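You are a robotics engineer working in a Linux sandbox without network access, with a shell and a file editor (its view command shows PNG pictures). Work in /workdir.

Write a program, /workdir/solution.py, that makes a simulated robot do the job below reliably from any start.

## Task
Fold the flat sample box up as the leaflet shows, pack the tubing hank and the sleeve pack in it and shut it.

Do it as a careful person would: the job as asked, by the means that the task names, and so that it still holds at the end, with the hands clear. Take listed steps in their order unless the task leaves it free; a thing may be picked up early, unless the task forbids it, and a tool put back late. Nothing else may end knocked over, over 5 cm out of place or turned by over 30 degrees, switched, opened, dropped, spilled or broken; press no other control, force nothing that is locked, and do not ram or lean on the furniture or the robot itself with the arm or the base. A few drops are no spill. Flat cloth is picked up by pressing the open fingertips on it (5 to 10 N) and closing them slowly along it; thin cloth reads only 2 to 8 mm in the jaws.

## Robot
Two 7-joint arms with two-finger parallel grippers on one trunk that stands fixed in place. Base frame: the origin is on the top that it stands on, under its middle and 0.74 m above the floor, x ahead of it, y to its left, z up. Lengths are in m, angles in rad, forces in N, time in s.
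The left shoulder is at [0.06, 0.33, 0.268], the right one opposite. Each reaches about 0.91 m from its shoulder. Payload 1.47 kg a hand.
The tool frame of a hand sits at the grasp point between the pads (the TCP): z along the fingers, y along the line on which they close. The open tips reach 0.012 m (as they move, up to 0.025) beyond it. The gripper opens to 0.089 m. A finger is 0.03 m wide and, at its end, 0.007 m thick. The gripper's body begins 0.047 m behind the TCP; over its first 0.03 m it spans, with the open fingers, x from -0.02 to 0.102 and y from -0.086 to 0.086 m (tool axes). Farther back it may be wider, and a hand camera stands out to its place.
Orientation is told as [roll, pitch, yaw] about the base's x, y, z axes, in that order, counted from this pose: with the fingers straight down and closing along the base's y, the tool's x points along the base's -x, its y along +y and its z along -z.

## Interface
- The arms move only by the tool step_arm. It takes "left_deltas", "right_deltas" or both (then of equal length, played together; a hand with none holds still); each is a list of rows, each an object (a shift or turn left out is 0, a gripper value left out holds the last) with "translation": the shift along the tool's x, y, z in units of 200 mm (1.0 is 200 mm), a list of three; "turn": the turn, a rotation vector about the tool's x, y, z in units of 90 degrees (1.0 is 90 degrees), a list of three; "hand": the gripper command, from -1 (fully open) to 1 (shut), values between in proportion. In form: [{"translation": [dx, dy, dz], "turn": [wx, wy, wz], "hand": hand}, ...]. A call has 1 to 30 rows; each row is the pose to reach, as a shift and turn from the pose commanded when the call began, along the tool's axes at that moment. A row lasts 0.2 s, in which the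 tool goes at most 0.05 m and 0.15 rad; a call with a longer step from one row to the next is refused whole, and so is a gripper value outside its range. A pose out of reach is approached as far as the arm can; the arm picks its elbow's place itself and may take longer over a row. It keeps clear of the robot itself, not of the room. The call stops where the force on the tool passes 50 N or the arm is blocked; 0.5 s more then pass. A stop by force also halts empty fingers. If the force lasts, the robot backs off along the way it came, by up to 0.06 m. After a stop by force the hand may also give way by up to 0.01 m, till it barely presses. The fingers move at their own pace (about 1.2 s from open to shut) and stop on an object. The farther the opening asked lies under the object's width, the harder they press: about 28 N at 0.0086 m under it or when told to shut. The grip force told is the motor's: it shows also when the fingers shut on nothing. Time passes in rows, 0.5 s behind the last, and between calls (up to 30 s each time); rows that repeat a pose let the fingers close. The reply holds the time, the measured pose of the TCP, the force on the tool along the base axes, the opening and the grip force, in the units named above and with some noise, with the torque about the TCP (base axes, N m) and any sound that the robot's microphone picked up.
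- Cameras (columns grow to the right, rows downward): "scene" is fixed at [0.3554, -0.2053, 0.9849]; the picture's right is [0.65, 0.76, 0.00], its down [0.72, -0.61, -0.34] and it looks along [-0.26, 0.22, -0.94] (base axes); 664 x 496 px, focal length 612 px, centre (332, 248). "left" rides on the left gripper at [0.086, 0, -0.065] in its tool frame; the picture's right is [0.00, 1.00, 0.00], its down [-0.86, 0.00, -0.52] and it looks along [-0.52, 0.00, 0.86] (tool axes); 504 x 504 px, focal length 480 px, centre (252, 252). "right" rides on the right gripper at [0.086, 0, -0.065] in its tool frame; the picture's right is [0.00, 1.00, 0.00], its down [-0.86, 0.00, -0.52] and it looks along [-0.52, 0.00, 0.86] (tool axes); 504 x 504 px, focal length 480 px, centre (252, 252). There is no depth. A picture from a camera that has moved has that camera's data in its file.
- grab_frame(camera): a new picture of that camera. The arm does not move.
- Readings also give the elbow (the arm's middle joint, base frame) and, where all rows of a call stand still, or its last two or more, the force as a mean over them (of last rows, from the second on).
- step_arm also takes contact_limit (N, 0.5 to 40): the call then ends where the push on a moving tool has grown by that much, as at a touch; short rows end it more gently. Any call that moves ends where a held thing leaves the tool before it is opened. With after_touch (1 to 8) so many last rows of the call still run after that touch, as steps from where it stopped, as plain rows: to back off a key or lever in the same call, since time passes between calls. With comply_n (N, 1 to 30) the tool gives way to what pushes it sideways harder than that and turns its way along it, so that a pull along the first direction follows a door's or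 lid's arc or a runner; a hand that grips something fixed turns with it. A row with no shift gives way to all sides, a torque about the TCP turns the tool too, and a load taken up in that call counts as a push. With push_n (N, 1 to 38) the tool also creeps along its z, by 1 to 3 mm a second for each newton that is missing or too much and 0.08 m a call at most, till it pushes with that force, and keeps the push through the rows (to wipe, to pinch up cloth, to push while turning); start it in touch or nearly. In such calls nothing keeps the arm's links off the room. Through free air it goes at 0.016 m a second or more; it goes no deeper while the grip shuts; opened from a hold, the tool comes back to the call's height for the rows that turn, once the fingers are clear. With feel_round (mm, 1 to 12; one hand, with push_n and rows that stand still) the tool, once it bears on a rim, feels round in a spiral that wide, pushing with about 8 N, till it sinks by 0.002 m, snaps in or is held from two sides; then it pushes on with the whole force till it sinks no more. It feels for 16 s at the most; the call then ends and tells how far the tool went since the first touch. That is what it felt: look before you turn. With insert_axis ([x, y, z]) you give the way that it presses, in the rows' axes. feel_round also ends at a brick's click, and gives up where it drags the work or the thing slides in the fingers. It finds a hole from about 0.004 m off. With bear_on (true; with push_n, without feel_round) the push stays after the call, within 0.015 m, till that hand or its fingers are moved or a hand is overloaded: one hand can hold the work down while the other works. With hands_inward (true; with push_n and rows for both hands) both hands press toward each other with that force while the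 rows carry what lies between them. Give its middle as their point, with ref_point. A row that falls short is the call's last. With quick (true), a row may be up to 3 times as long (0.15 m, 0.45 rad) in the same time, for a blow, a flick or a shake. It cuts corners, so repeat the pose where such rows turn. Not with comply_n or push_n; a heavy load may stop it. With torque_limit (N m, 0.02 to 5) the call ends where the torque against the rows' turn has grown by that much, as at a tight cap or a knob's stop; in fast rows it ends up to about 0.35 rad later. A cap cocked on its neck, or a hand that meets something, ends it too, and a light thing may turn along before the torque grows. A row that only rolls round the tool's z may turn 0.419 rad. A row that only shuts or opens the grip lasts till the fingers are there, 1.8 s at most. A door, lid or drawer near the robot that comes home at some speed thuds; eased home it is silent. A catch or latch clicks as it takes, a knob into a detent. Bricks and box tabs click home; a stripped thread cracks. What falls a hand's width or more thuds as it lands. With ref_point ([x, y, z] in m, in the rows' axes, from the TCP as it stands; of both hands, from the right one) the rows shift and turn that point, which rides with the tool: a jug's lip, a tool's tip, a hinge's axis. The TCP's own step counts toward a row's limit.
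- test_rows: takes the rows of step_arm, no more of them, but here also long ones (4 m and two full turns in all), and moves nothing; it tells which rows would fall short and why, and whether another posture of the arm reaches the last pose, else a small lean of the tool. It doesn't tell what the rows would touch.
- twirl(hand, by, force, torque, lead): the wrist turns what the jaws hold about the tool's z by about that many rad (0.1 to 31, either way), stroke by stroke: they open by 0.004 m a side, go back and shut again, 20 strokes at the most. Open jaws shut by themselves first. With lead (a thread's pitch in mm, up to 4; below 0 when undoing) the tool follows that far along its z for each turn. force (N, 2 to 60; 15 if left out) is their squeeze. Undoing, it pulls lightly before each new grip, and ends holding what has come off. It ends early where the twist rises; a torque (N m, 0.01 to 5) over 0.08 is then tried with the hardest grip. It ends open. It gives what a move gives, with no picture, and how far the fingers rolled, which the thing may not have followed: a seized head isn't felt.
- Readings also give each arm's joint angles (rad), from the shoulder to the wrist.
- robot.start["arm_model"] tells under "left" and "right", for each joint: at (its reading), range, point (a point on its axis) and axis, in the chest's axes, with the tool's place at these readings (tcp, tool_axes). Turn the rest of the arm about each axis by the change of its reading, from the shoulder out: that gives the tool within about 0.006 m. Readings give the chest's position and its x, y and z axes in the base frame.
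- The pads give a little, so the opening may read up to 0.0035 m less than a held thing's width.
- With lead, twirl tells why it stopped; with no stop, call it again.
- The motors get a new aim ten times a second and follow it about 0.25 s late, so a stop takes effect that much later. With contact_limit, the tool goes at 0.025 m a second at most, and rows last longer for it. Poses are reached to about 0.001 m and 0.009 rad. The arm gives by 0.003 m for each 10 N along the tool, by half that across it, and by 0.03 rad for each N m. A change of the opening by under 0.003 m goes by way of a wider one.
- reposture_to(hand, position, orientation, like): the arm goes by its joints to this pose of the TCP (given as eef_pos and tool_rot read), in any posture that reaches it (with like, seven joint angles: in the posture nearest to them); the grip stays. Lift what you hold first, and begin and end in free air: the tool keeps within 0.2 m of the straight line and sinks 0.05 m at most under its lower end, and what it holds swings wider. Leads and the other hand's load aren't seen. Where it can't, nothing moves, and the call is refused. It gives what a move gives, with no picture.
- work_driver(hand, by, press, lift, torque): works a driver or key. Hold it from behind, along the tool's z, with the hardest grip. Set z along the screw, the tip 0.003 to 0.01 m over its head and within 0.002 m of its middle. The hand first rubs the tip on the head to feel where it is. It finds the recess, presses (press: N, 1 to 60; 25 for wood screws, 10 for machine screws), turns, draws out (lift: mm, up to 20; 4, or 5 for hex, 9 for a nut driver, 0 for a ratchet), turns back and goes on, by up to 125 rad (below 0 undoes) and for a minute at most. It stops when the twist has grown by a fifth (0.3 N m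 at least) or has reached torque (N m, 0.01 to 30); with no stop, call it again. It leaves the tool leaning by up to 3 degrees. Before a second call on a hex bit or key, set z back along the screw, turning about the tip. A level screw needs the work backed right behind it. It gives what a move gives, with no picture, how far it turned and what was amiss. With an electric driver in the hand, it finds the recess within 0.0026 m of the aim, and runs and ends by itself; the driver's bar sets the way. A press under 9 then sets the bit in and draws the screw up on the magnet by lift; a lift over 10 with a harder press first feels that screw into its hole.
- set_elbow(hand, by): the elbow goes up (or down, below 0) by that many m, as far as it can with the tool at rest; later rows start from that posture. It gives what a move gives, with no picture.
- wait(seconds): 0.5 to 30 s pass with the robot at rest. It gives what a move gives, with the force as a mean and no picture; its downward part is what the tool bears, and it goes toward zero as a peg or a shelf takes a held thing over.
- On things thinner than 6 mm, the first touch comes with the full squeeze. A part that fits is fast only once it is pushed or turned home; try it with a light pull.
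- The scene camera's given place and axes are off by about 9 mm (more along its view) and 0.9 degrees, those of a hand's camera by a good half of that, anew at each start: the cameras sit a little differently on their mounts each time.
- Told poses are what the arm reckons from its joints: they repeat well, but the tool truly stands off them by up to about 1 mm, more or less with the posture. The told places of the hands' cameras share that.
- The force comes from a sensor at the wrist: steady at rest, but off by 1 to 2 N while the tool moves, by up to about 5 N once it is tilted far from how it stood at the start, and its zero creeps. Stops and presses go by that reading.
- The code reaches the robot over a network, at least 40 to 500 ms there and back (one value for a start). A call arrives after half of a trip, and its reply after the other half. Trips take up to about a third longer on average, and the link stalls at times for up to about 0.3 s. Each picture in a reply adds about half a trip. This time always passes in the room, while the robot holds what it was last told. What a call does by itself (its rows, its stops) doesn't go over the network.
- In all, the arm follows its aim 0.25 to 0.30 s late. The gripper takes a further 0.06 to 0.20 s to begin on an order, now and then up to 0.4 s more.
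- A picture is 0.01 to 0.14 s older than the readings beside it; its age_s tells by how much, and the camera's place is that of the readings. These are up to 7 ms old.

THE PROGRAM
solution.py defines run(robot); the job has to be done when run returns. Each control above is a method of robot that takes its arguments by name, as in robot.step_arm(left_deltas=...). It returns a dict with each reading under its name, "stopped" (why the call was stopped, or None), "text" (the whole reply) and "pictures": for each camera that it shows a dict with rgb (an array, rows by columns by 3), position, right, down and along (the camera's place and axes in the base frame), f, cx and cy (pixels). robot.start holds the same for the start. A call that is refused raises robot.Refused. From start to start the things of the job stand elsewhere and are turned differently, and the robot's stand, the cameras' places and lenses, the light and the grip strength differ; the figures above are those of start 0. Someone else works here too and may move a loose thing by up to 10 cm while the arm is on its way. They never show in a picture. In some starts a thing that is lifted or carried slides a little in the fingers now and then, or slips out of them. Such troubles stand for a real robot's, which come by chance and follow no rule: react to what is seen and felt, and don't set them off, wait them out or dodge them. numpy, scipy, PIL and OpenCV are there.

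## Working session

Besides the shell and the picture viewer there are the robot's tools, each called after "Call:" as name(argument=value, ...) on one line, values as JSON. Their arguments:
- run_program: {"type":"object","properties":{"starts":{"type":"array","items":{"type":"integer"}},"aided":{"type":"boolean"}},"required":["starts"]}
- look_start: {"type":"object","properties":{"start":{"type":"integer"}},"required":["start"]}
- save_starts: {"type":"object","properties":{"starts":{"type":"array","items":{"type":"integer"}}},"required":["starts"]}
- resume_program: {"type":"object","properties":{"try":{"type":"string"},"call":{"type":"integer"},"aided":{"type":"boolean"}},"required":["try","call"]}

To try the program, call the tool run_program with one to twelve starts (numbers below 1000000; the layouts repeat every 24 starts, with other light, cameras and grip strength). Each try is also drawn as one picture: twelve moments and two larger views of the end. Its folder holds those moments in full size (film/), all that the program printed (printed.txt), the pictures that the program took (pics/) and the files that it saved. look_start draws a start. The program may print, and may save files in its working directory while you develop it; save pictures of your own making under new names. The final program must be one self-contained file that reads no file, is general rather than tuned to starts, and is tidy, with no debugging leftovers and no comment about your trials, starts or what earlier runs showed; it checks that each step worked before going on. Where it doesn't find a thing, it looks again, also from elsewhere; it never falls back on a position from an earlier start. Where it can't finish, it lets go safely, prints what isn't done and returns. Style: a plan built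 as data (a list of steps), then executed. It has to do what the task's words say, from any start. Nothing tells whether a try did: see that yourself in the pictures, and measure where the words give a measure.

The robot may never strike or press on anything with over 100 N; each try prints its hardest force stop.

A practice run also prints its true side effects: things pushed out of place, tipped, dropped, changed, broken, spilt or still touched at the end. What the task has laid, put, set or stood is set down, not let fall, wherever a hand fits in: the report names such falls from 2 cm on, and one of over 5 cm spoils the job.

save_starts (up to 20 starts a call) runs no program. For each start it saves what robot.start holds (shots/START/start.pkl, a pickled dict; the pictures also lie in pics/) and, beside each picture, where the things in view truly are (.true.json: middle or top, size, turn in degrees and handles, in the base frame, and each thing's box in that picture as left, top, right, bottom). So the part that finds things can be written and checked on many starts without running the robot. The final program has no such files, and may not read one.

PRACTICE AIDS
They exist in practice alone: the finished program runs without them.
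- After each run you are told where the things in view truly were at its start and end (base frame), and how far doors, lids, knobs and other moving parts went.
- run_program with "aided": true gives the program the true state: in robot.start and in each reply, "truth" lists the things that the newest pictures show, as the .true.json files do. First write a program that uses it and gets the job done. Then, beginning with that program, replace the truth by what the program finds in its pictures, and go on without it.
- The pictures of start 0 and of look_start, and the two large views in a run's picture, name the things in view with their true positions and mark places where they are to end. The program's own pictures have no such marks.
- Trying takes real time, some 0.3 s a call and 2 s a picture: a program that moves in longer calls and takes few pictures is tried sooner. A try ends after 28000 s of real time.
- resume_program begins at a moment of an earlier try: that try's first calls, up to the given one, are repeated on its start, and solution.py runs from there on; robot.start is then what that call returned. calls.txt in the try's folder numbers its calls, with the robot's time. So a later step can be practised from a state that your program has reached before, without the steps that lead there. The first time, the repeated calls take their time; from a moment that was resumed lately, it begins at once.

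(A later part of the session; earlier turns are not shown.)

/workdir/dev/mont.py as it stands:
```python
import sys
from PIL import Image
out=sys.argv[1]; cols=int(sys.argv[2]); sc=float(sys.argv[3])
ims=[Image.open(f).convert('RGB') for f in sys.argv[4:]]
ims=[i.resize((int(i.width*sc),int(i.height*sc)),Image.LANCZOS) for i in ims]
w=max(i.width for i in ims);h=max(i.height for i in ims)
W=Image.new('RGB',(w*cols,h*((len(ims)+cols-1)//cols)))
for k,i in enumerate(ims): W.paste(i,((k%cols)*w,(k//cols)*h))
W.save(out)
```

```bash
cd /workdir; wc -l dev/*.py; cat dev/x8.py
```

```text
  118 dev/base.py
   10 dev/c1.py
   64 dev/chk.py
  187 dev/core.py
   43 dev/dbg.py
   16 dev/e1.py
   28 dev/e2.py
    9 dev/e3.py
   12 dev/e4.py
  161 dev/fold.py
   26 dev/kin.py
   46 dev/lib1.py
   52 dev/model.py
    9 dev/mont.py
   12 dev/ortho.py
    9 dev/s1.py
   51 dev/x1.py
   16 dev/x10.py
   13 dev/x11.py
   22 dev/x2.py
   27 dev/x3.py
   32 dev/x4.py
   15 dev/x5.py
   15 dev/x6.py
   27 dev/x7.py
   23 dev/x8.py
   29 dev/x9.py
 1072 total
def run(robot):
    j = Job(robot); j.box = truth_frame(robot.start['truth']); a = j.arms; A = attitude
    ext = j.box.to_base([(*p, 0) for v in PANELS.values() for p in v[3]])[:, 0].max(); SIDES_PLACE = Frame(float(np.clip(ext - 50, 240, 285)), 0, 90)
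    like = np.radians([45, -20, 0, 130, 0, 60, -45])
    a.swing('left', Way(np.array([310., 130, 130]), A(0)), like); a.swing('right', Way(np.array([310., -190, 130]), A(0)), like)
    j.crease_inner_wall(); see(j, 'left')
    j.slide_by_inner_wall(SIDES_PLACE); j.box = see(j, 'left')
    j.go('left', j.at([140, -40, 80], A(-40), gap=0))
    for s in (1, -1):
        j.raise_side(s); see(j, HAND_AT[s])
        j.fold_ears(s); j.box = see(j, HAND_AT[s])
        if s > 0:
            j.let_go('right', 60); a.go({'left': [j.at([90, -40, 80], A(-40))], 'right': [j.at([-140, 0, 80], A(195))]})
    S = j.straddle
    j.let_go('left', 25); see(j, 'right'); j.hold_down('left', (15, 30), A(40, 30, 45), -90, 6, 24, over=25)
    j.go('right', j.at([-100, -150, 90], A(-90)))
    j.raise_front_wall(); j.box = see(j, 'right')
    j.go('right', S(-160, 40, 55), S(-130, 23, 55), S(-95, 23, 55, step=8), S(-67, 25, 55, step=4, wait=2)); see(j, 'right')
    j.go('right', S(-66.5, 23, 42, step=2), S(-66, 19, 33, step=2, wait=2)); see(j, 'right')
    j.go('right', S(-65.5, 14, 15, 25, step=2, wait=2)); see(j, 'right')
    j.go('right', S(-66, 17, 0, 25, step=2), S(-72, 17, 0, 25, step=2, wait=2)); see(j, 'right')
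    j.go('right', j.at([-10, -60.5, 17], A(0), gap=0, step=3, wait=4)); see(j, 'left', 'right')
    j.go('right', j.at([-10, -60.5, 17], A(0), gap=30, step=3, wait=4)); see(j, 'left', 'right')
```

```bash
cd /workdir; cat dev/core.py dev/model.py dev/fold.py dev/dbg.py dev/mk.sh dev/last.sh
```

```text
import math
import re
from dataclasses import dataclass, replace

import cv2
import numpy as np
from scipy.spatial.transform import Rotation

# ---------------------------------------------------------------- geometry (mm, degrees)

DOWN = np.diag([-1.0, 1.0, -1.0])   # tool axes with the fingers straight down
TIP = 24.5                          # the shut fingertips, beyond the TCP
FULL_GAP = 88.7
UP = np.array([0.0, 0.0, 1.0])
HANDS = ('left', 'right')
OTHER = {'left': 'right', 'right': 'left'}
GIVE = np.array([0.6, 0.5, 0.2])  # how far a hand yields per newton, along the tool's axes


def sin(a):
    return math.sin(math.radians(a))


def cos(a):
    return math.cos(math.radians(a))


def wrap(a):
    return (a + 180) % 360 - 180


def turn(axis, a):
    return Rotation.from_euler(axis, a, degrees=True).as_matrix()


def rotvec(matrix):
    return Rotation.from_matrix(matrix).as_rotvec()


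def attitude(cam, lean=0, to=0):
    """Tool axes: the camera's side faces azimuth cam, then the wrist leans toward azimuth to."""
    return turn('z', to) @ turn('y', lean) @ turn('z', cam + 180 - to) @ DOWN


@dataclass(frozen=True)
class Way:
    """A waypoint of the shut fingertips; step is the travel per row, wait the rows spent there."""
    tip: np.ndarray
    axes: np.ndarray
    step: float = 40
    gap: float = None
    wait: int = 0

    def shifted(self, by, **changes):
        return replace(self, tip=self.tip + by, **changes)


@dataclass(frozen=True)
class Frame:
    """A place on the table."""
    x: float = 0
    y: float = 0
    yaw: float = 0

    @property
    def axes(self):
        return turn('z', self.yaw)

    def to_base(self, p):
        return np.asarray(p, float) @ self.axes.T + [self.x, self.y, 0]

    def to_local(self, p):
        return (np.asarray(p, float) - [self.x, self.y, 0]) @ self.axes

    def moved(self, x=0, y=0, yaw=0):
        return Frame(*self.to_base([x, y, 0])[:2], self.yaw + yaw)

    def way(self, tip, axes, **options):
        return Way(self.to_base(tip), self.axes @ axes, **options)


class Failed(Exception):
    """A step did not work."""


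# ---------------------------------------------------------------- the arms

class Arms:
    """Plays waypoints on the robot and keeps track of what it was last told."""

    def __init__(self, robot):
        self.robot = robot
        self.reply = robot.start
        self.aim = {hand: self.measured(hand) for hand in HANDS}
        self.zero = {hand: np.zeros(3) for hand in HANDS}
        self.sounds = ''

    def measured(self, hand):
        axes = Rotation.from_euler('xyz', self.reply[hand + '_tool_rot']).as_matrix() @ DOWN
        return Way(1000 * np.array(self.reply[hand + '_eef_pos']) + TIP * axes[:, 2], axes)

    def force(self, hand):
        return np.array(self.reply.get(hand + '_mean force', self.reply[hand + '_force'])) - self.zero[hand]

    def tare(self, hand):
        self.zero[hand] = self.zero[hand] + self.force(hand)

    def gap(self, hand):
        return 1000 * self.reply[hand + '_finger_gap']

    @staticmethod
    def between(start, ways):
        """One waypoint per row."""
        out = []
        for way in ways:
            spin = rotvec(start.axes.T @ way.axes)
            count = max(1, math.ceil(np.linalg.norm(way.tip - start.tip) / way.step),
                        math.ceil(np.linalg.norm(spin) / 0.14))
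            for k in range(1, count + 1):
                axes = start.axes @ Rotation.from_rotvec(spin * k / count).as_matrix()
                out.append(Way(start.tip + (way.tip - start.tip) * k / count, axes, gap=way.gap))
            out += [out[-1]] * way.wait
            start = way
        return out

    @staticmethod
    def rows(start, ways):
        out = []
        for way in ways:
            shift = way.tip - TIP * way.axes[:, 2] - start.tip + TIP * start.axes[:, 2]
            out.append({'translation': (start.axes.T @ shift / 200).tolist(),
                        'turn': (rotvec(start.axes.T @ way.axes) / (math.pi / 2)).tolist()})
            if way.gap is not None:
                out[-1]['hand'] = float(np.clip(1 - 2 * way.gap / FULL_GAP, -1, 1))
        return out

    def go(self, paths, holding=False, **options):
        """Plays {hand: waypoints}. Returns False where a contact_limit ended the move."""
        paths = {hand: self.between(self.aim[hand], ways) for hand, ways in paths.items()}
        count = max(map(len, paths.values()))
        paths = {hand: ways + ways[-1:] * (count - len(ways)) for hand, ways in paths.items()}
        self.sounds = ''
        done = 0
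        while done < count:
            part = {hand: ways[done:done + 30] for hand, ways in paths.items()}
            self.reply = self.robot.step_arm(
                **{hand + '_deltas': self.rows(self.aim[hand], ways) for hand, ways in part.items()}, **options)
            self.sounds += self.reply['text']
            self.aim.update({hand: ways[-1] for hand, ways in part.items()})
            DBG(self, paths)  # DEV
            stopped = self.reply['stopped'] or ('out of reach' in self.reply['text'] and 'out of reach')
            if stopped:
                meant, self.aim = self.aim, {hand: self.measured(hand) for hand in HANDS}
                if 'left the tool' in stopped and not holding:
                    # A finger that slides off the card counts as losing a hold: take the move up again.
                    row = int(re.search(r'row (\d+)', stopped).group(1))
                    rest = {hand: paths[hand][done + row - 1:] if hand in paths else [meant[hand]] for hand in HANDS}
                    return self.go(rest, **options)
                if 'contact_limit' in options and self.reply['stopped']:
                    return False
                raise Failed('a move fell short: ' + stopped)
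            done += 30
        return True

    def swing(self, hand, way, like=None):
        """Goes there by the joints, through free air."""
        options = {} if like is None else {'like': list(like)}
        self.reply = self.robot.reposture_to(
            hand=hand, position=((way.tip - TIP * way.axes[:, 2]) / 1000).tolist(),
            orientation=Rotation.from_matrix(way.axes @ DOWN.T).as_euler('xyz').tolist(), **options)
        self.aim[hand] = self.measured(hand)
        DBG(self, [hand], q=True)  # DEV

    def press(self, wanted, along):
        """Shifts the hands, which are in touch, till each feels {hand: (force along, force up)}."""
        plane = np.array([along, UP])
        for _ in range(8):
            paths = {}
            for hand, force in wanted.items():
                aim, miss = self.aim[hand], (plane @ self.force(hand) - force) @ plane
                if np.linalg.norm(miss) > 1.8 + 0.1 * np.linalg.norm(force):
                    by = aim.axes @ (GIVE * (miss @ aim.axes))
                    paths[hand] = [aim.shifted(by * min(1, 6 / np.linalg.norm(by)), step=2.5, gap=None, wait=2)]
            if not paths:
                return
            self.go(paths)
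        raise Failed('the fingers found nothing firm to bear on')


# ---------------------------------------------------------------- the box

def mirrored(half):
    return half + [(-x, y) for x, y in reversed(half)]


def blank_panels():
    """name: (parent, a point of the crease, the way the panel runs from it, outline), all as the blank lies flat.

    The box's x runs along the front wall, its y from the front wall to the lid, from the middle of the floor."""
    panels = {
        'floor': (None, None, None, mirrored([(81.5, -64), (81.5, 64)])),
        'front wall': ('floor', (0, -64), (0, -1), mirrored([(83, -64), (83, -103.2)])),
        'wall top': ('front wall', (0, -103.2), (0, -1), mirrored([(83, -103.2), (83, -110.1)])),
        'inner wall': ('wall top', (0, -110.1), (0, -1), mirrored([(79, -110.1), (76, -146.5)])),
        'back wall': ('floor', (0, 64), (0, 1), mirrored([(81.5, 64), (81.5, 103)])),
        'lid': ('back wall', (0, 103), (0, 1), mirrored([(77, 103), (77, 221)])),
        'flap': ('lid', (0, 221), (0, 1), mirrored([(70, 221), (70, 239), (60, 251.5)])),
    }
    for s, side in ((1, 'right'), (-1, 'left')):
        def flip(points):
            return [(s * x, y) for x, y in points]
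        panels[side + ' side'] = ('floor', (s * 81.5, 0), (s, 0),
                                  flip([(81.5, -60.7), (120.5, -60.7), (120.5, 60.7), (81.5, 60.7)]))
        panels[side + ' front ear'] = (side + ' side', (0, -60.7), (0, -1),
                                       flip([(84, -60.7), (119.5, -60.7), (119.5, -90), (108.5, -110), (84, -110)]))
        panels[side + ' back ear'] = (side + ' side', (0, 60.7), (0, 1),
                                      flip([(84, 60.7), (119.5, 60.7), (119.5, 86), (108.5, 105.5), (84, 105.5)]))
        panels[side + ' wing'] = ('lid', (s * 77, 0), (s, 0),
                                  flip([(77, 109), (90, 114), (101, 126), (107, 143), (107, 202), (77, 213)]))
    return panels


PANELS = blank_panels()


def panel_pose(name, angles):
    """The turn and shift that take a panel from the flat blank to its place, given the creases' angles."""
    parent, point, runs, _ = PANELS[name]
    if parent is None:
        return np.eye(3), np.zeros(3)
    axes, shift = panel_pose(parent, angles)
    pivot = np.array([*point, 1.5])
    fold = Rotation.from_rotvec(np.cross([*runs, 0], [0, 0, 1]) * math.radians(angles.get(name, 0))).as_matrix()
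    return axes @ fold, shift + axes @ (pivot - fold @ pivot)


def on_panel(name, angles, points):
    axes, shift = panel_pose(name, angles)
    return np.asarray(points, float) @ axes.T + shift


def heading(az):
    return np.array([cos(az), sin(az), 0.0])


def finger_reach(axes, direction):
    """How far the shut fingers stand out from their middle in that direction."""
    x, y, _ = np.abs(direction @ axes)
    return max(15.5 * x + 6.5 * y, 8 * x + 12.5 * y)


def finger_drop(axes):
    """How far the lowest corner of the shut fingertips lies under their middle."""
    return 15.5 * abs(axes[2, 0]) + 6.5 * abs(axes[2, 1])


HAND_AT = {1: 'left', -1: 'right'}   # the hand that works at the box's +x and -x side
HOLD = 33                            # the force that holds the blank down
SIDES_PLACE = Frame(225, 0, 90)
LID_PLACE = Frame(220, -90, 0)


class Job:
    def __init__(self, robot):
        self.robot = robot
        self.arms = Arms(robot)
        self.box = None
        D.job = self  # DEV

    def go(self, hand, *ways, **options):
        return self.arms.go({hand: list(ways)}, **options)

    def at(self, tip, axes, **options):
        return self.box.way(tip, axes, **options)

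    def above(self, hand, z, **options):
        aim = self.arms.aim[hand]
        return Way(np.array([*aim.tip[:2], z]), aim.axes, **options)

    def hold_down(self, hand, xy, axes, az=0, brace=8, newtons=HOLD, over=75):
        low = 3 + finger_drop(axes)
        self.go(hand, self.at([*xy, over], axes, gap=0), self.at([*xy, low + 4], axes, wait=2))
        self.arms.tare(hand)
        self.go(hand, self.at([*xy, low - 2], axes, step=2), self.at([*xy, low - newtons / 5.5], axes, step=3, wait=2))
        self.arms.press({hand: (-brace, newtons)}, self.box.axes @ heading(az))

    def ease(self, hand):
        """Halves the force with which a finger presses."""
        aim = self.arms.aim[hand]
        self.go(hand, aim.shifted((self.arms.measured(hand).tip - aim.tip) / 2, step=3))

    def let_go(self, hand, z=75):
        """Takes the strain off a finger that presses, without dragging the card, and lifts it."""
        now = self.arms.measured(hand)
        self.go(hand, Way(now.tip + UP, self.arms.aim[hand].axes, step=4), Way(np.array([*now.tip[:2], z]), self.arms.aim[hand].axes))

    def beside(self, az, hinge, along, axes):
        """Waypoints for fingers that face the panel whose crease lies at distance hinge toward azimuth az.

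        They are given by the distance of the fingers from the crease and their height over the table."""
        out = heading(az)
        offset = out * (hinge + finger_reach(axes, out)) + heading(az + 90) * along + UP * finger_drop(axes)
        return lambda u, z, **options: self.at(offset + out * u + UP * z, axes, **options)

    def lift_edge(self, hand, az, hinge, length, along, axes, push=16):
        """Bears on the cut edge of a flat panel and takes it up by friction, till its crease is broken."""
        at, outward = self.beside(az, hinge, along, axes), self.box.axes @ heading(az)
        self.go(hand, at(length + 7, 70, gap=0), at(length + 7, 8), at(length + 7, 2.5, step=3, wait=2))
        self.arms.tare(hand)
        self.go(hand, at(length + 7, -1, step=1), at(length, -1, step=4), at(length - push / 2.5, -1.5, step=2, wait=2))
        self.arms.press({hand: (push, 3), OTHER[hand]: (-push / 2, HOLD)}, outward)
        start = self.arms.aim[hand]
        self.go(hand, *[start.shifted(length * ((cos(a) - 1) * outward + sin(a) * UP), step=4) for a in range(3, 52, 3)])
        if self.arms.force(hand) @ (cos(50) * outward + sin(50) * UP) < push / 3:
            raise Failed('the finger slid off the edge')
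        self.go(hand, at(length * cos(50) + 4, length * sin(50) + 3, step=5), at(length + 7, length * sin(50) + 3, step=15))

    def push_over(self, hand, az, hinge, length, along, axes, angle):
        """Gets behind a panel that stands up a little and pushes it over to that angle."""
        at, arm = self.beside(az, hinge, along, axes), 0.8 * length
        ways = [at(length + 7, 5, step=20), at(length - 2, 5, step=10)]
        for a in range(25, 91, 13):
            ways.append(at(length * cos(a) + 1.5 * sin(a) - 4 + a / 30, np.clip(length * sin(a) - 9, 5, arm), step=8))
        for a in np.arange(angle, 95, -9)[::-1]:
            ways.append(at(arm * cos(a) + 1.5 * sin(a) - 1.5, 1.5 + arm * sin(a) - 1.5 * cos(a), step=6 if a < 140 else 1))
        self.go(hand, *ways[:-1], replace(ways[-1], wait=4))
        if np.linalg.norm(self.arms.force(hand)) < 2:
            raise Failed('the finger slid off the panel')
        self.go(hand, at(5, arm + 3, step=15), at(length - 5, arm + 3, step=15), at(length, 70))

    def fold_ear(self, hand, side, end, axes, angle):
        def at(a, z=5.5, step=15):
            normal = np.array([side * cos(a), end * sin(a), 0])
            return self.at(np.array([side * 81.5, end * 60.7, z]) + 28 * np.array([-side * sin(a), end * cos(a), 0])
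                           + normal * (1.5 + finger_reach(axes, normal)), axes, step=step, gap=0)

        self.go(hand, at(-62, 65, 40), *map(at, range(-62, angle, 15)), replace(at(angle, step=5), wait=3),
                *map(at, (150, 120, 90, 70)), at(70, 65, 30))

    def slide_box(self, hand, goal, lift=0):
        """Takes the gripped box to a new place."""
        start, aim = self.box, self.arms.aim[hand]
        tip, axes = start.to_local(aim.tip), start.axes.T @ aim.axes
        count = int(abs(goal.yaw - start.yaw) / 7) + 1
        places = np.linspace([start.x, start.y, start.yaw], [goal.x, goal.y, goal.yaw], count + 1)[1:]
        self.box = goal
        self.go(hand, *[Frame(*p).way(tip + lift * UP, axes, step=15) for p in places], goal.way(tip, axes, step=10))

    def crease_inner_wall(self):
        anvil, lifter = attitude(-90, 35, 180), attitude(-90, 35, 0)
        self.arms.go({'right': [self.at([-20, -92.5, 75], anvil, gap=0)], 'left': [self.at([30, -170, 75], lifter, gap=0)]})
        self.hold_down('right', (0, -92.5), anvil, -90, over=30)
        self.lift_edge('left', -90, 110.1, 36.4, -3, lifter)
        self.go('left', self.at([30, -170, 70], lifter))
        self.let_go('right', 20)
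        self.go('right', self.at([-110, -80, 80], attitude(-90, 20, 180)))

    def slide_by_inner_wall(self, goal):
        axes = attitude(0, 42, -90)

        def grip(u, lift, back=0, **options):
            return self.at([0, -110.1 - u * cos(48) - back - lift * -sin(48), 1.5 + u * sin(48) + lift * cos(48)], axes, **options)

        self.go('left', grip(80, 0, 25, gap=24), grip(21, -1, 30), grip(21, -1, step=8, wait=1))
        self.go('left', grip(21, -1, gap=0))
        self.slide_box('left', goal)
        self.go('left', grip(21, -1, gap=24))
        self.go('left', grip(21, -1, 25, step=12), grip(90, 0, 20))

    def raise_side(self, side):
        hand, az = HAND_AT[side], 90 - 90 * side
        self.hold_down(OTHER[hand], (-side * 26, 20), attitude(az + 180, 28, az + 180), az)
        self.lift_edge(hand, az, 81.5, 39, side * 20, attitude(az - side * 15))
        self.ease(OTHER[hand])
        self.push_over(hand, az, 81.5, 39, side * 20, attitude(az - side * 15), 164)

    def fold_ears(self, side):
        hand, axes = HAND_AT[side], attitude(90 - 90 * side)
        self.fold_ear(hand, side, 1, axes, 160)
        self.fold_ear(hand, side, -1, axes, 180)
        see(self, hand)  # DEV
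        self.go(hand, *[self.at([side * x, 0, z], axes, **options) for x, z, options in (
            (120, 65, {}), (120, 33, {}), (108, 33, {'step': 10}), (96.5, 33, {'step': 3, 'wait': 3}))])
        self.go(hand, self.at([side * 106, 0, 33], axes, step=3), self.at([side * 115, 0, 70], axes))

    def raise_front_wall(self):
        axes = attitude(0, 40, -90)

        def at(radius, a, **options):
            return self.at([0, -64 - radius * cos(a) - 6.5 * cos(40), 1.5 + radius * sin(a) - 6.5 * sin(40)], axes, **options)

        self.go('right', at(115, 35, gap=0), at(100, 5.5), at(72, 7.5, step=8), *[at(70, a, step=8) for a in range(10, 71, 10)],
                replace(at(70, 72), wait=2))
        if np.linalg.norm(self.arms.force('right')) < 1:
            raise Failed('the finger slid off the front wall')
        self.go('right', at(70, 55, step=15), at(75, 35, step=15), at(110, 30))

    def straddle(self, y, z, lean, gap=33, **options):
        middle = np.array([-10, y + gap / 2 * cos(lean), z + gap / 2 * sin(lean)])
        return self.at(middle, attitude(0, lean, -90), gap=gap, **options)


# ---- DEV
np.set_printoptions(precision=1, suppress=True)
LOG = open('log.txt', 'w')
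def log(*a): print(*a, file=LOG, flush=True)
SHORT = {'right side': 'RS', 'left side': 'LS', 'right front ear': 'RFE', 'left front ear': 'LFE', 'right back ear': 'RBE', 'left back ear': 'LBE',
         'front wall': 'FW', 'wall top': 'WT', 'inner wall': 'IW', 'back wall': 'BW', 'lid': 'LID', 'lid flap': 'FLAP', 'right lid wing': 'RW', 'left lid wing': 'LW'}
STATE = open('state.txt', 'w')
DATA = open('data.txt', 'w')
class D: n = 0; job = None; tag = ''; quiet = False
def DBG(arms, hands, q=False):
    D.n += 1; f = getattr(D.job, 'box', None) or Frame(); r = arms.reply
    s = f"#{D.n} {r['time']:.0f}s {D.tag}"; D.tag = ''
    for h in hands:
        m = arms.measured(h)
        s += f" | {h[0]} {f.to_local(m.tip)} e{(m.tip - arms.aim[h].tip) @ f.axes} F{arms.force(h) @ f.axes} g{arms.gap(h):.1f}"
        print(repr((D.n, h, [float(v) for v in r[h + '_joint angles']], (m.tip - arms.aim[h].tip).round(2).tolist(), rotvec(m.axes @ arms.aim[h].axes.T).round(4).tolist(), arms.force(h).tolist(), list(r[h + '_wrist_torque']), m.tip.round(2).tolist(), m.axes[:, 2].round(4).tolist())), file=DATA, flush=True)
        if q: s += ' q' + str(np.round(np.degrees(r[h + '_joint angles'])).astype(int))
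    extra = [l[:230] for l in r['text'].split('\n') if not l.startswith(('left_', 'right_', 'chest', 'time', 'stops so', 'left joints', 'right joints'))]
    log(s.replace('  ', ' ').replace('  ', ' ').replace('[ ', '['), *extra); keep(D.job)
def keep(job):
    f = job.box or Frame()
    print(repr((D.n, [float(f.x), float(f.y), float(f.yaw)], {h: (w.tip.tolist(), w.axes.tolist()) for h, w in job.arms.aim.items()})), file=STATE, flush=True)
def resume(robot):
    j = Job(robot); n, f, aims = RESUME; D.n = n; j.box = Frame(*f)
    if aims: j.arms.aim = {h: Way(np.array(t), np.array(R)) for h, (t, R) in aims.items()}
    return j
def truth_frame(truth):
    t = [t for t in truth if t['name'] == 'flat sample box']
    if not t: return None
    t = t[0]; f = Frame(1000 * t['centre'][0], 1000 * t['centre'][1], t['yaw'])
    return f
def see(job, *cams):
    out = {}; f = None
    for c in cams:
        r = job.robot.grab_frame(camera=c); D.n += 1
        for t in r.get('truth', []):
            n = t['name'].replace('flat sample box ', '')
            if n in SHORT: out[SHORT[n]] = round(t['now'])
            if n == 'flat sample box': f = truth_frame([t]); out['box'] = (np.round(job.box.to_local(1000 * np.array(t['centre']))).tolist(), round(wrap(t['yaw'] - job.box.yaw)), t['tilt'])
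    log(f'#{D.n} SEE', ' '.join(f'{k}={v}' for k, v in sorted(out.items()))); keep(job)
    return f
#!/bin/bash
# mk.sh experiment.py [run call]
cd /workdir
{ cat dev/core.py dev/model.py dev/fold.py dev/dbg.py
if [ -n "$2" ]; then echo "RESUME = $(grep "^($3, " $(find runs/$2* -name state.txt) | tail -1)"; fi
cat $1; } > solution.py
python3 -m py_compile solution.py; date
#!/bin/bash
# last.sh [from-line] : logs of the newest run (all its starts)
n=$(ls /workdir/runs | tail -1 | cut -c1-3)
for d in /workdir/runs/${n}_*; do echo $d; tail -n +${1:-1} $d/log.txt | cut -c1-${2:-210}; done; date
```

Call:
run_program(starts=[3], aided=true)

```text
start 3: the program ran to its end; ended at 210 s after 92 calls; force stops 0; side effects: flat box is still touched; flat box inner is still touched; picture: runs/046_start3/film.png
truly, at the start (base frame, m): flat sample box middle [0.197, -0.048, 0.002], turned 94.0 degrees; tubing hank middle [0.203, -0.279, 0.009], turned -18.0 degrees; flat sample box inside top [0.195, -0.048, 0.003], turned 94.0 degrees; sleeve pack middle [0.032, 0.187, 0.013], turned 43.0 degrees; flat sample box right front ear middle [0.276, 0.058, 0.002], turned to -0.0 degrees (shut 90.0, open 0.0); flat sample box inner wall middle [0.326, -0.04, 0.002], turned to 0.0 degrees (shut 90.0, open 0.0); flat sample box wall top middle [0.304, -0.041, 0.002], turned to -0.0 degrees (shut 90.0, open 0.0); flat sample box front wall middle [0.281, -0.043, 0.002], turned to -0.0 degrees (shut 90.0, open 0.0); flat sample box right side middle [0.191, 0.053, 0.002], turned to 0.0 degrees (shut 90.0, open 0.0); flat sample box left front ear middle [0.288, -0.144, 0.002], turned to -0.0 degrees (shut 90.0, open 0.0); flat sample box right back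 ear middle [0.108, 0.047, 0.002], turned to 0.0 degrees (shut 90.0, open 0.0); flat sample box left side middle [0.203, -0.149, 0.002], turned to 0.0 degrees (shut 90.0, open 0.0); flat sample box back wall middle [0.113, -0.053, 0.002], turned to -0.0 degrees (shut 90.0, open 0.0); flat sample box left back ear middle [0.121, -0.154, 0.002], turned to 0.0 degrees (shut 90.0, open 0.0)
truly, at the end (base frame, m): flat sample box middle [0.271, -0.001, 0.001], turned 89.0 degrees; flat sample box inside top [0.27, -0.001, 0.003], turned 89.0 degrees; sleeve pack middle [0.032, 0.187, 0.013], turned 43.0 degrees; flat sample box wall top middle [0.349, -0.002, 0.042], turned to -0.1 degrees (shut 90.0, open 0.0); flat sample box front wall middle [0.342, -0.002, 0.02], turned to 71.6 degrees (shut 90.0, open 0.0); flat sample box inner wall middle [0.35, -0.002, 0.064], turned to 17.4 degrees (shut 90.0, open 0.0); flat sample box right back ear middle [0.207, 0.061, 0.022], turned to 78.8 degrees (shut 90.0, open 0.0); flat sample box left front ear middle [0.332, -0.06, 0.022], turned to 89.4 degrees (shut 90.0, open 0.0); flat sample box back wall middle [0.188, 0.0, 0.002], turned to 0.7 degrees (shut 90.0, open 0.0); flat sample box right side middle [0.272, 0.082, 0.021], turned to 87.4 degrees (shut 90.0, open 0.0); flat sample box right front ear middle [0.333, 0.057, 0.022], turned to 89.5 degrees (shut 90.0, open 0.0); flat sample box left back ear middle [0.205, -0.06, 0.022], turned to 77.9 degrees (shut 90.0, open 0.0); flat sample box left side middle [0.27, -0.083, 0.021], turned to 87.9 degrees (shut 90.0, open 0.0); flat sample box lid middle [0.109, 0.001, 0.003], turned to 0.1 degrees (shut 90.0, open 0.0); flat sample box left lid wing middle [0.106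, -0.09, 0.003], turned to 0.1 degrees (shut 90.0, open 0.0); flat sample box lid flap middle [0.035, 0.002, 0.004], turned to -0.0 degrees (shut 90.0, open 0.0)
truly, parts that move: flat sample box right front ear turns from 90 (shut) to 0 (open) degrees: -0 at the start, -70.5 to 146.5 on the way, 89.5 at the end; flat sample box inner wall turns from 90 (shut) to 0 (open) degrees: 0 at the start, 0 to 48.5 on the way, 17.4 at the end; flat sample box wall top turns from 90 (shut) to 0 (open) degrees: -0 at the start, -4.1 to 9.8 on the way, -0.1 at the end; flat sample box front wall turns from 90 (shut) to 0 (open) degrees: -0 at the start, -0.3 to 89.3 on the way, 71.6 at the end; flat sample box right side turns from 90 (shut) to 0 (open) degrees: 0 at the start, 0 to 158.2 on the way, 87.4 at the end; flat sample box left front ear turns from 90 (shut) to 0 (open) degrees: -0 at the start, -72.6 to 146.2 on the way, 89.4 at the end; flat sample box right back ear turns from 90 (shut) to 0 (open) degrees: 0 at the start, -70.5 to 79.1 on the way, 78.8 at the end; flat sample box left side turns from 90 (shut) to 0 (open) degrees: 0 at the start, 0 to 158.8 on the way, 87.9 at the end
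```

```bash
cd /workdir; sh dev/last.sh 66 220; ls runs/046_start3/pics
```

```text
/workdir/runs/046_start3
#66 166s | r [-114.5 0.2 70. ] e[0.5 0.2 0. ] F[-0.6 -0.5 0. ] g0.0
#67 SEE BW=0 FW=0 IW=22 LBE=78 LFE=89 LID=0 LS=88 RBE=79 RFE=90 RS=87 RW=0 WT=1 box=([-1.0, -2.0, 2.0], 0, 0)
#68 168s | l [24.8 20.9 25.4] e[-0.3 0.9 0.4] F[-0.1 0.1 0.3] g0.0
#69 SEE BW=0 FW=0 IW=22 LBE=78 LFE=89 LID=0 LS=88 RBE=79 RFE=90 RS=87 RW=0 WT=1 box=([0.0, 0.0, 2.0], 0, 0)
#70 172s | l [14.7 30.4 15.3] e[-0.3 0.4 0.3] F[0.4 -0.2 -0.3] g0.0
#71 174s | l [14.5 30.4 10. ] e[-0.5 0.4 3.3] F[1.3 1.3 10.1] g0.0
#72 176s | l [14.5 30.4 9.8] e[-2.2 1. 6.8] F[0.9 3.5 20.8] g0.0
#73 179s | r [-99.2 -149.7 90.1] e[0.8 0.3 0.1] F[-0.7 0.2 0.2] g0.0
#74 185s | r [0.9 -104.1 58.4] e[0.9 -0.1 0.4] F[0.7 -2.1 -1.4] g0.0
#75 187s | r [0.9 -90.9 65. ] e[0.9 -0.3 1.1] F[0.4 -2. -0.6] g0.0
#76 189s | r [0.6 -162.9 52.9] e[0.6 1.3 0.6] F[-0.8 0.2 -1. ] g0.0
#77 SEE BW=0 FW=24 IW=22 LBE=78 LFE=89 LID=0 LS=88 RBE=79 RFE=90 RS=87 RW=0 WT=1 box=([0.0, 0.0, 1.0], 0, 0)
#78 194s | r [-10. -63.1 40.9] e[0. -5.6 2.4] F[-1.9 -8.7 2.1] g35.2
#79 SEE BW=0 FW=71 IW=12 LBE=78 LFE=89 LID=0 LS=88 RBE=79 RFE=90 RS=87 RW=0 WT=-4 box=([0.0, 0.0, 1.0], 0, 0)
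#80 196s | r [-10.1 -57.2 32.9] e[-0.1 -5.1 4.9] F[-1.5 -2.5 -1.1] g33.5 stopped in row 6 (right hand): the held thing left the tool; the commanded pose is now the measured one
#81 198s | l [14.4 30.5 9.6] e[-2.4 1.2 6.6] F[1.1 5. 28.5] g0.0 | r [-9.8 -53.7 28.4] e[0.2 -1.5 0.4] F[-0.8 -4.4 -1.2] g34.0
#82 SEE BW=1 FW=67 IW=16 LBE=78 LFE=89 LID=0 LS=88 RBE=79 RFE=89 RS=87 RW=0 WT=-1 box=([-1.0, 5.0, 1.0], -1, 0)
#83 200s | r [-8.8 -52.7 18. ] e[1.2 0.7 0.7] F[-0.4 -2.8 -0.5] g25.5
#84 SEE BW=1 FW=73 IW=16 LBE=78 LFE=89 LID=0 LS=88 RBE=79 RFE=89 RS=87 RW=0 WT=0 box=([-1.0, 5.0, 1.0], -1, 0)
#85 203s | r [-9.5 -58.8 16.6] e[0.5 0.7 -0.4] F[-0.7 -1.3 -0.7] g25.3
#86 SEE BW=1 FW=76 IW=16 LBE=78 LFE=89 LID=0 LS=88 RBE=79 RFE=89 RS=87 RW=0 WT=0 box=([-1.0, 5.0, 1.0], -1, 0)
#87 205s | r [-9.3 -59.8 18.2] e[0.7 0.7 1.2] F[-0.6 -1.2 1.7] g3.2
#89 SEE BW=1 FW=89 IW=8 LBE=78 LFE=90 LID=0 LS=88 RBE=79 RFE=90 RS=87 RW=0 WT=-2 box=([-1.0, 5.0, 1.0], -1, 0)
#90 209s | r [-9. -60.1 18. ] e[1. 0.4 1. ] F[-0.4 -1. -0.4] g30.0
#92 SEE BW=1 FW=72 IW=17 LBE=78 LFE=89 LID=0 LS=88 RBE=79 RFE=90 RS=87 RW=0 WT=0 box=([-1.0, 5.0, 1.0], -1, 0)
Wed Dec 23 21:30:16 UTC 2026
000_left.json
000_left.png
000_right.json
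000_right.png
000_scene.json
000_scene.png
021_left.json
021_left.png
029_left.json
029_left.png
047_left.json
047_left.png
054_left.json
054_left.png
058_left.json
058_left.png
078_right.json
078_right.png
085_right.json
085_right.png
088_right.json
088_right.png
091_right.json
091_right.png
101_right.json
101_right.png
103_right.json
103_right.png
106_right.json
106_right.png
109_right.json
109_right.png
111_right.json
111_right.png
113_left.json
113_left.png
114_right.json
114_right.png
116_left.json
116_left.png
117_right.json
117_right.png
```

```bash
cd /workdir; python3 dev/mont.py tmp/m.png 3 0.8 runs/046_start3/pics/{101,103,106,109,114}_right.png runs/046_start3/pics/116_left.png
```

```text
(no output)
```

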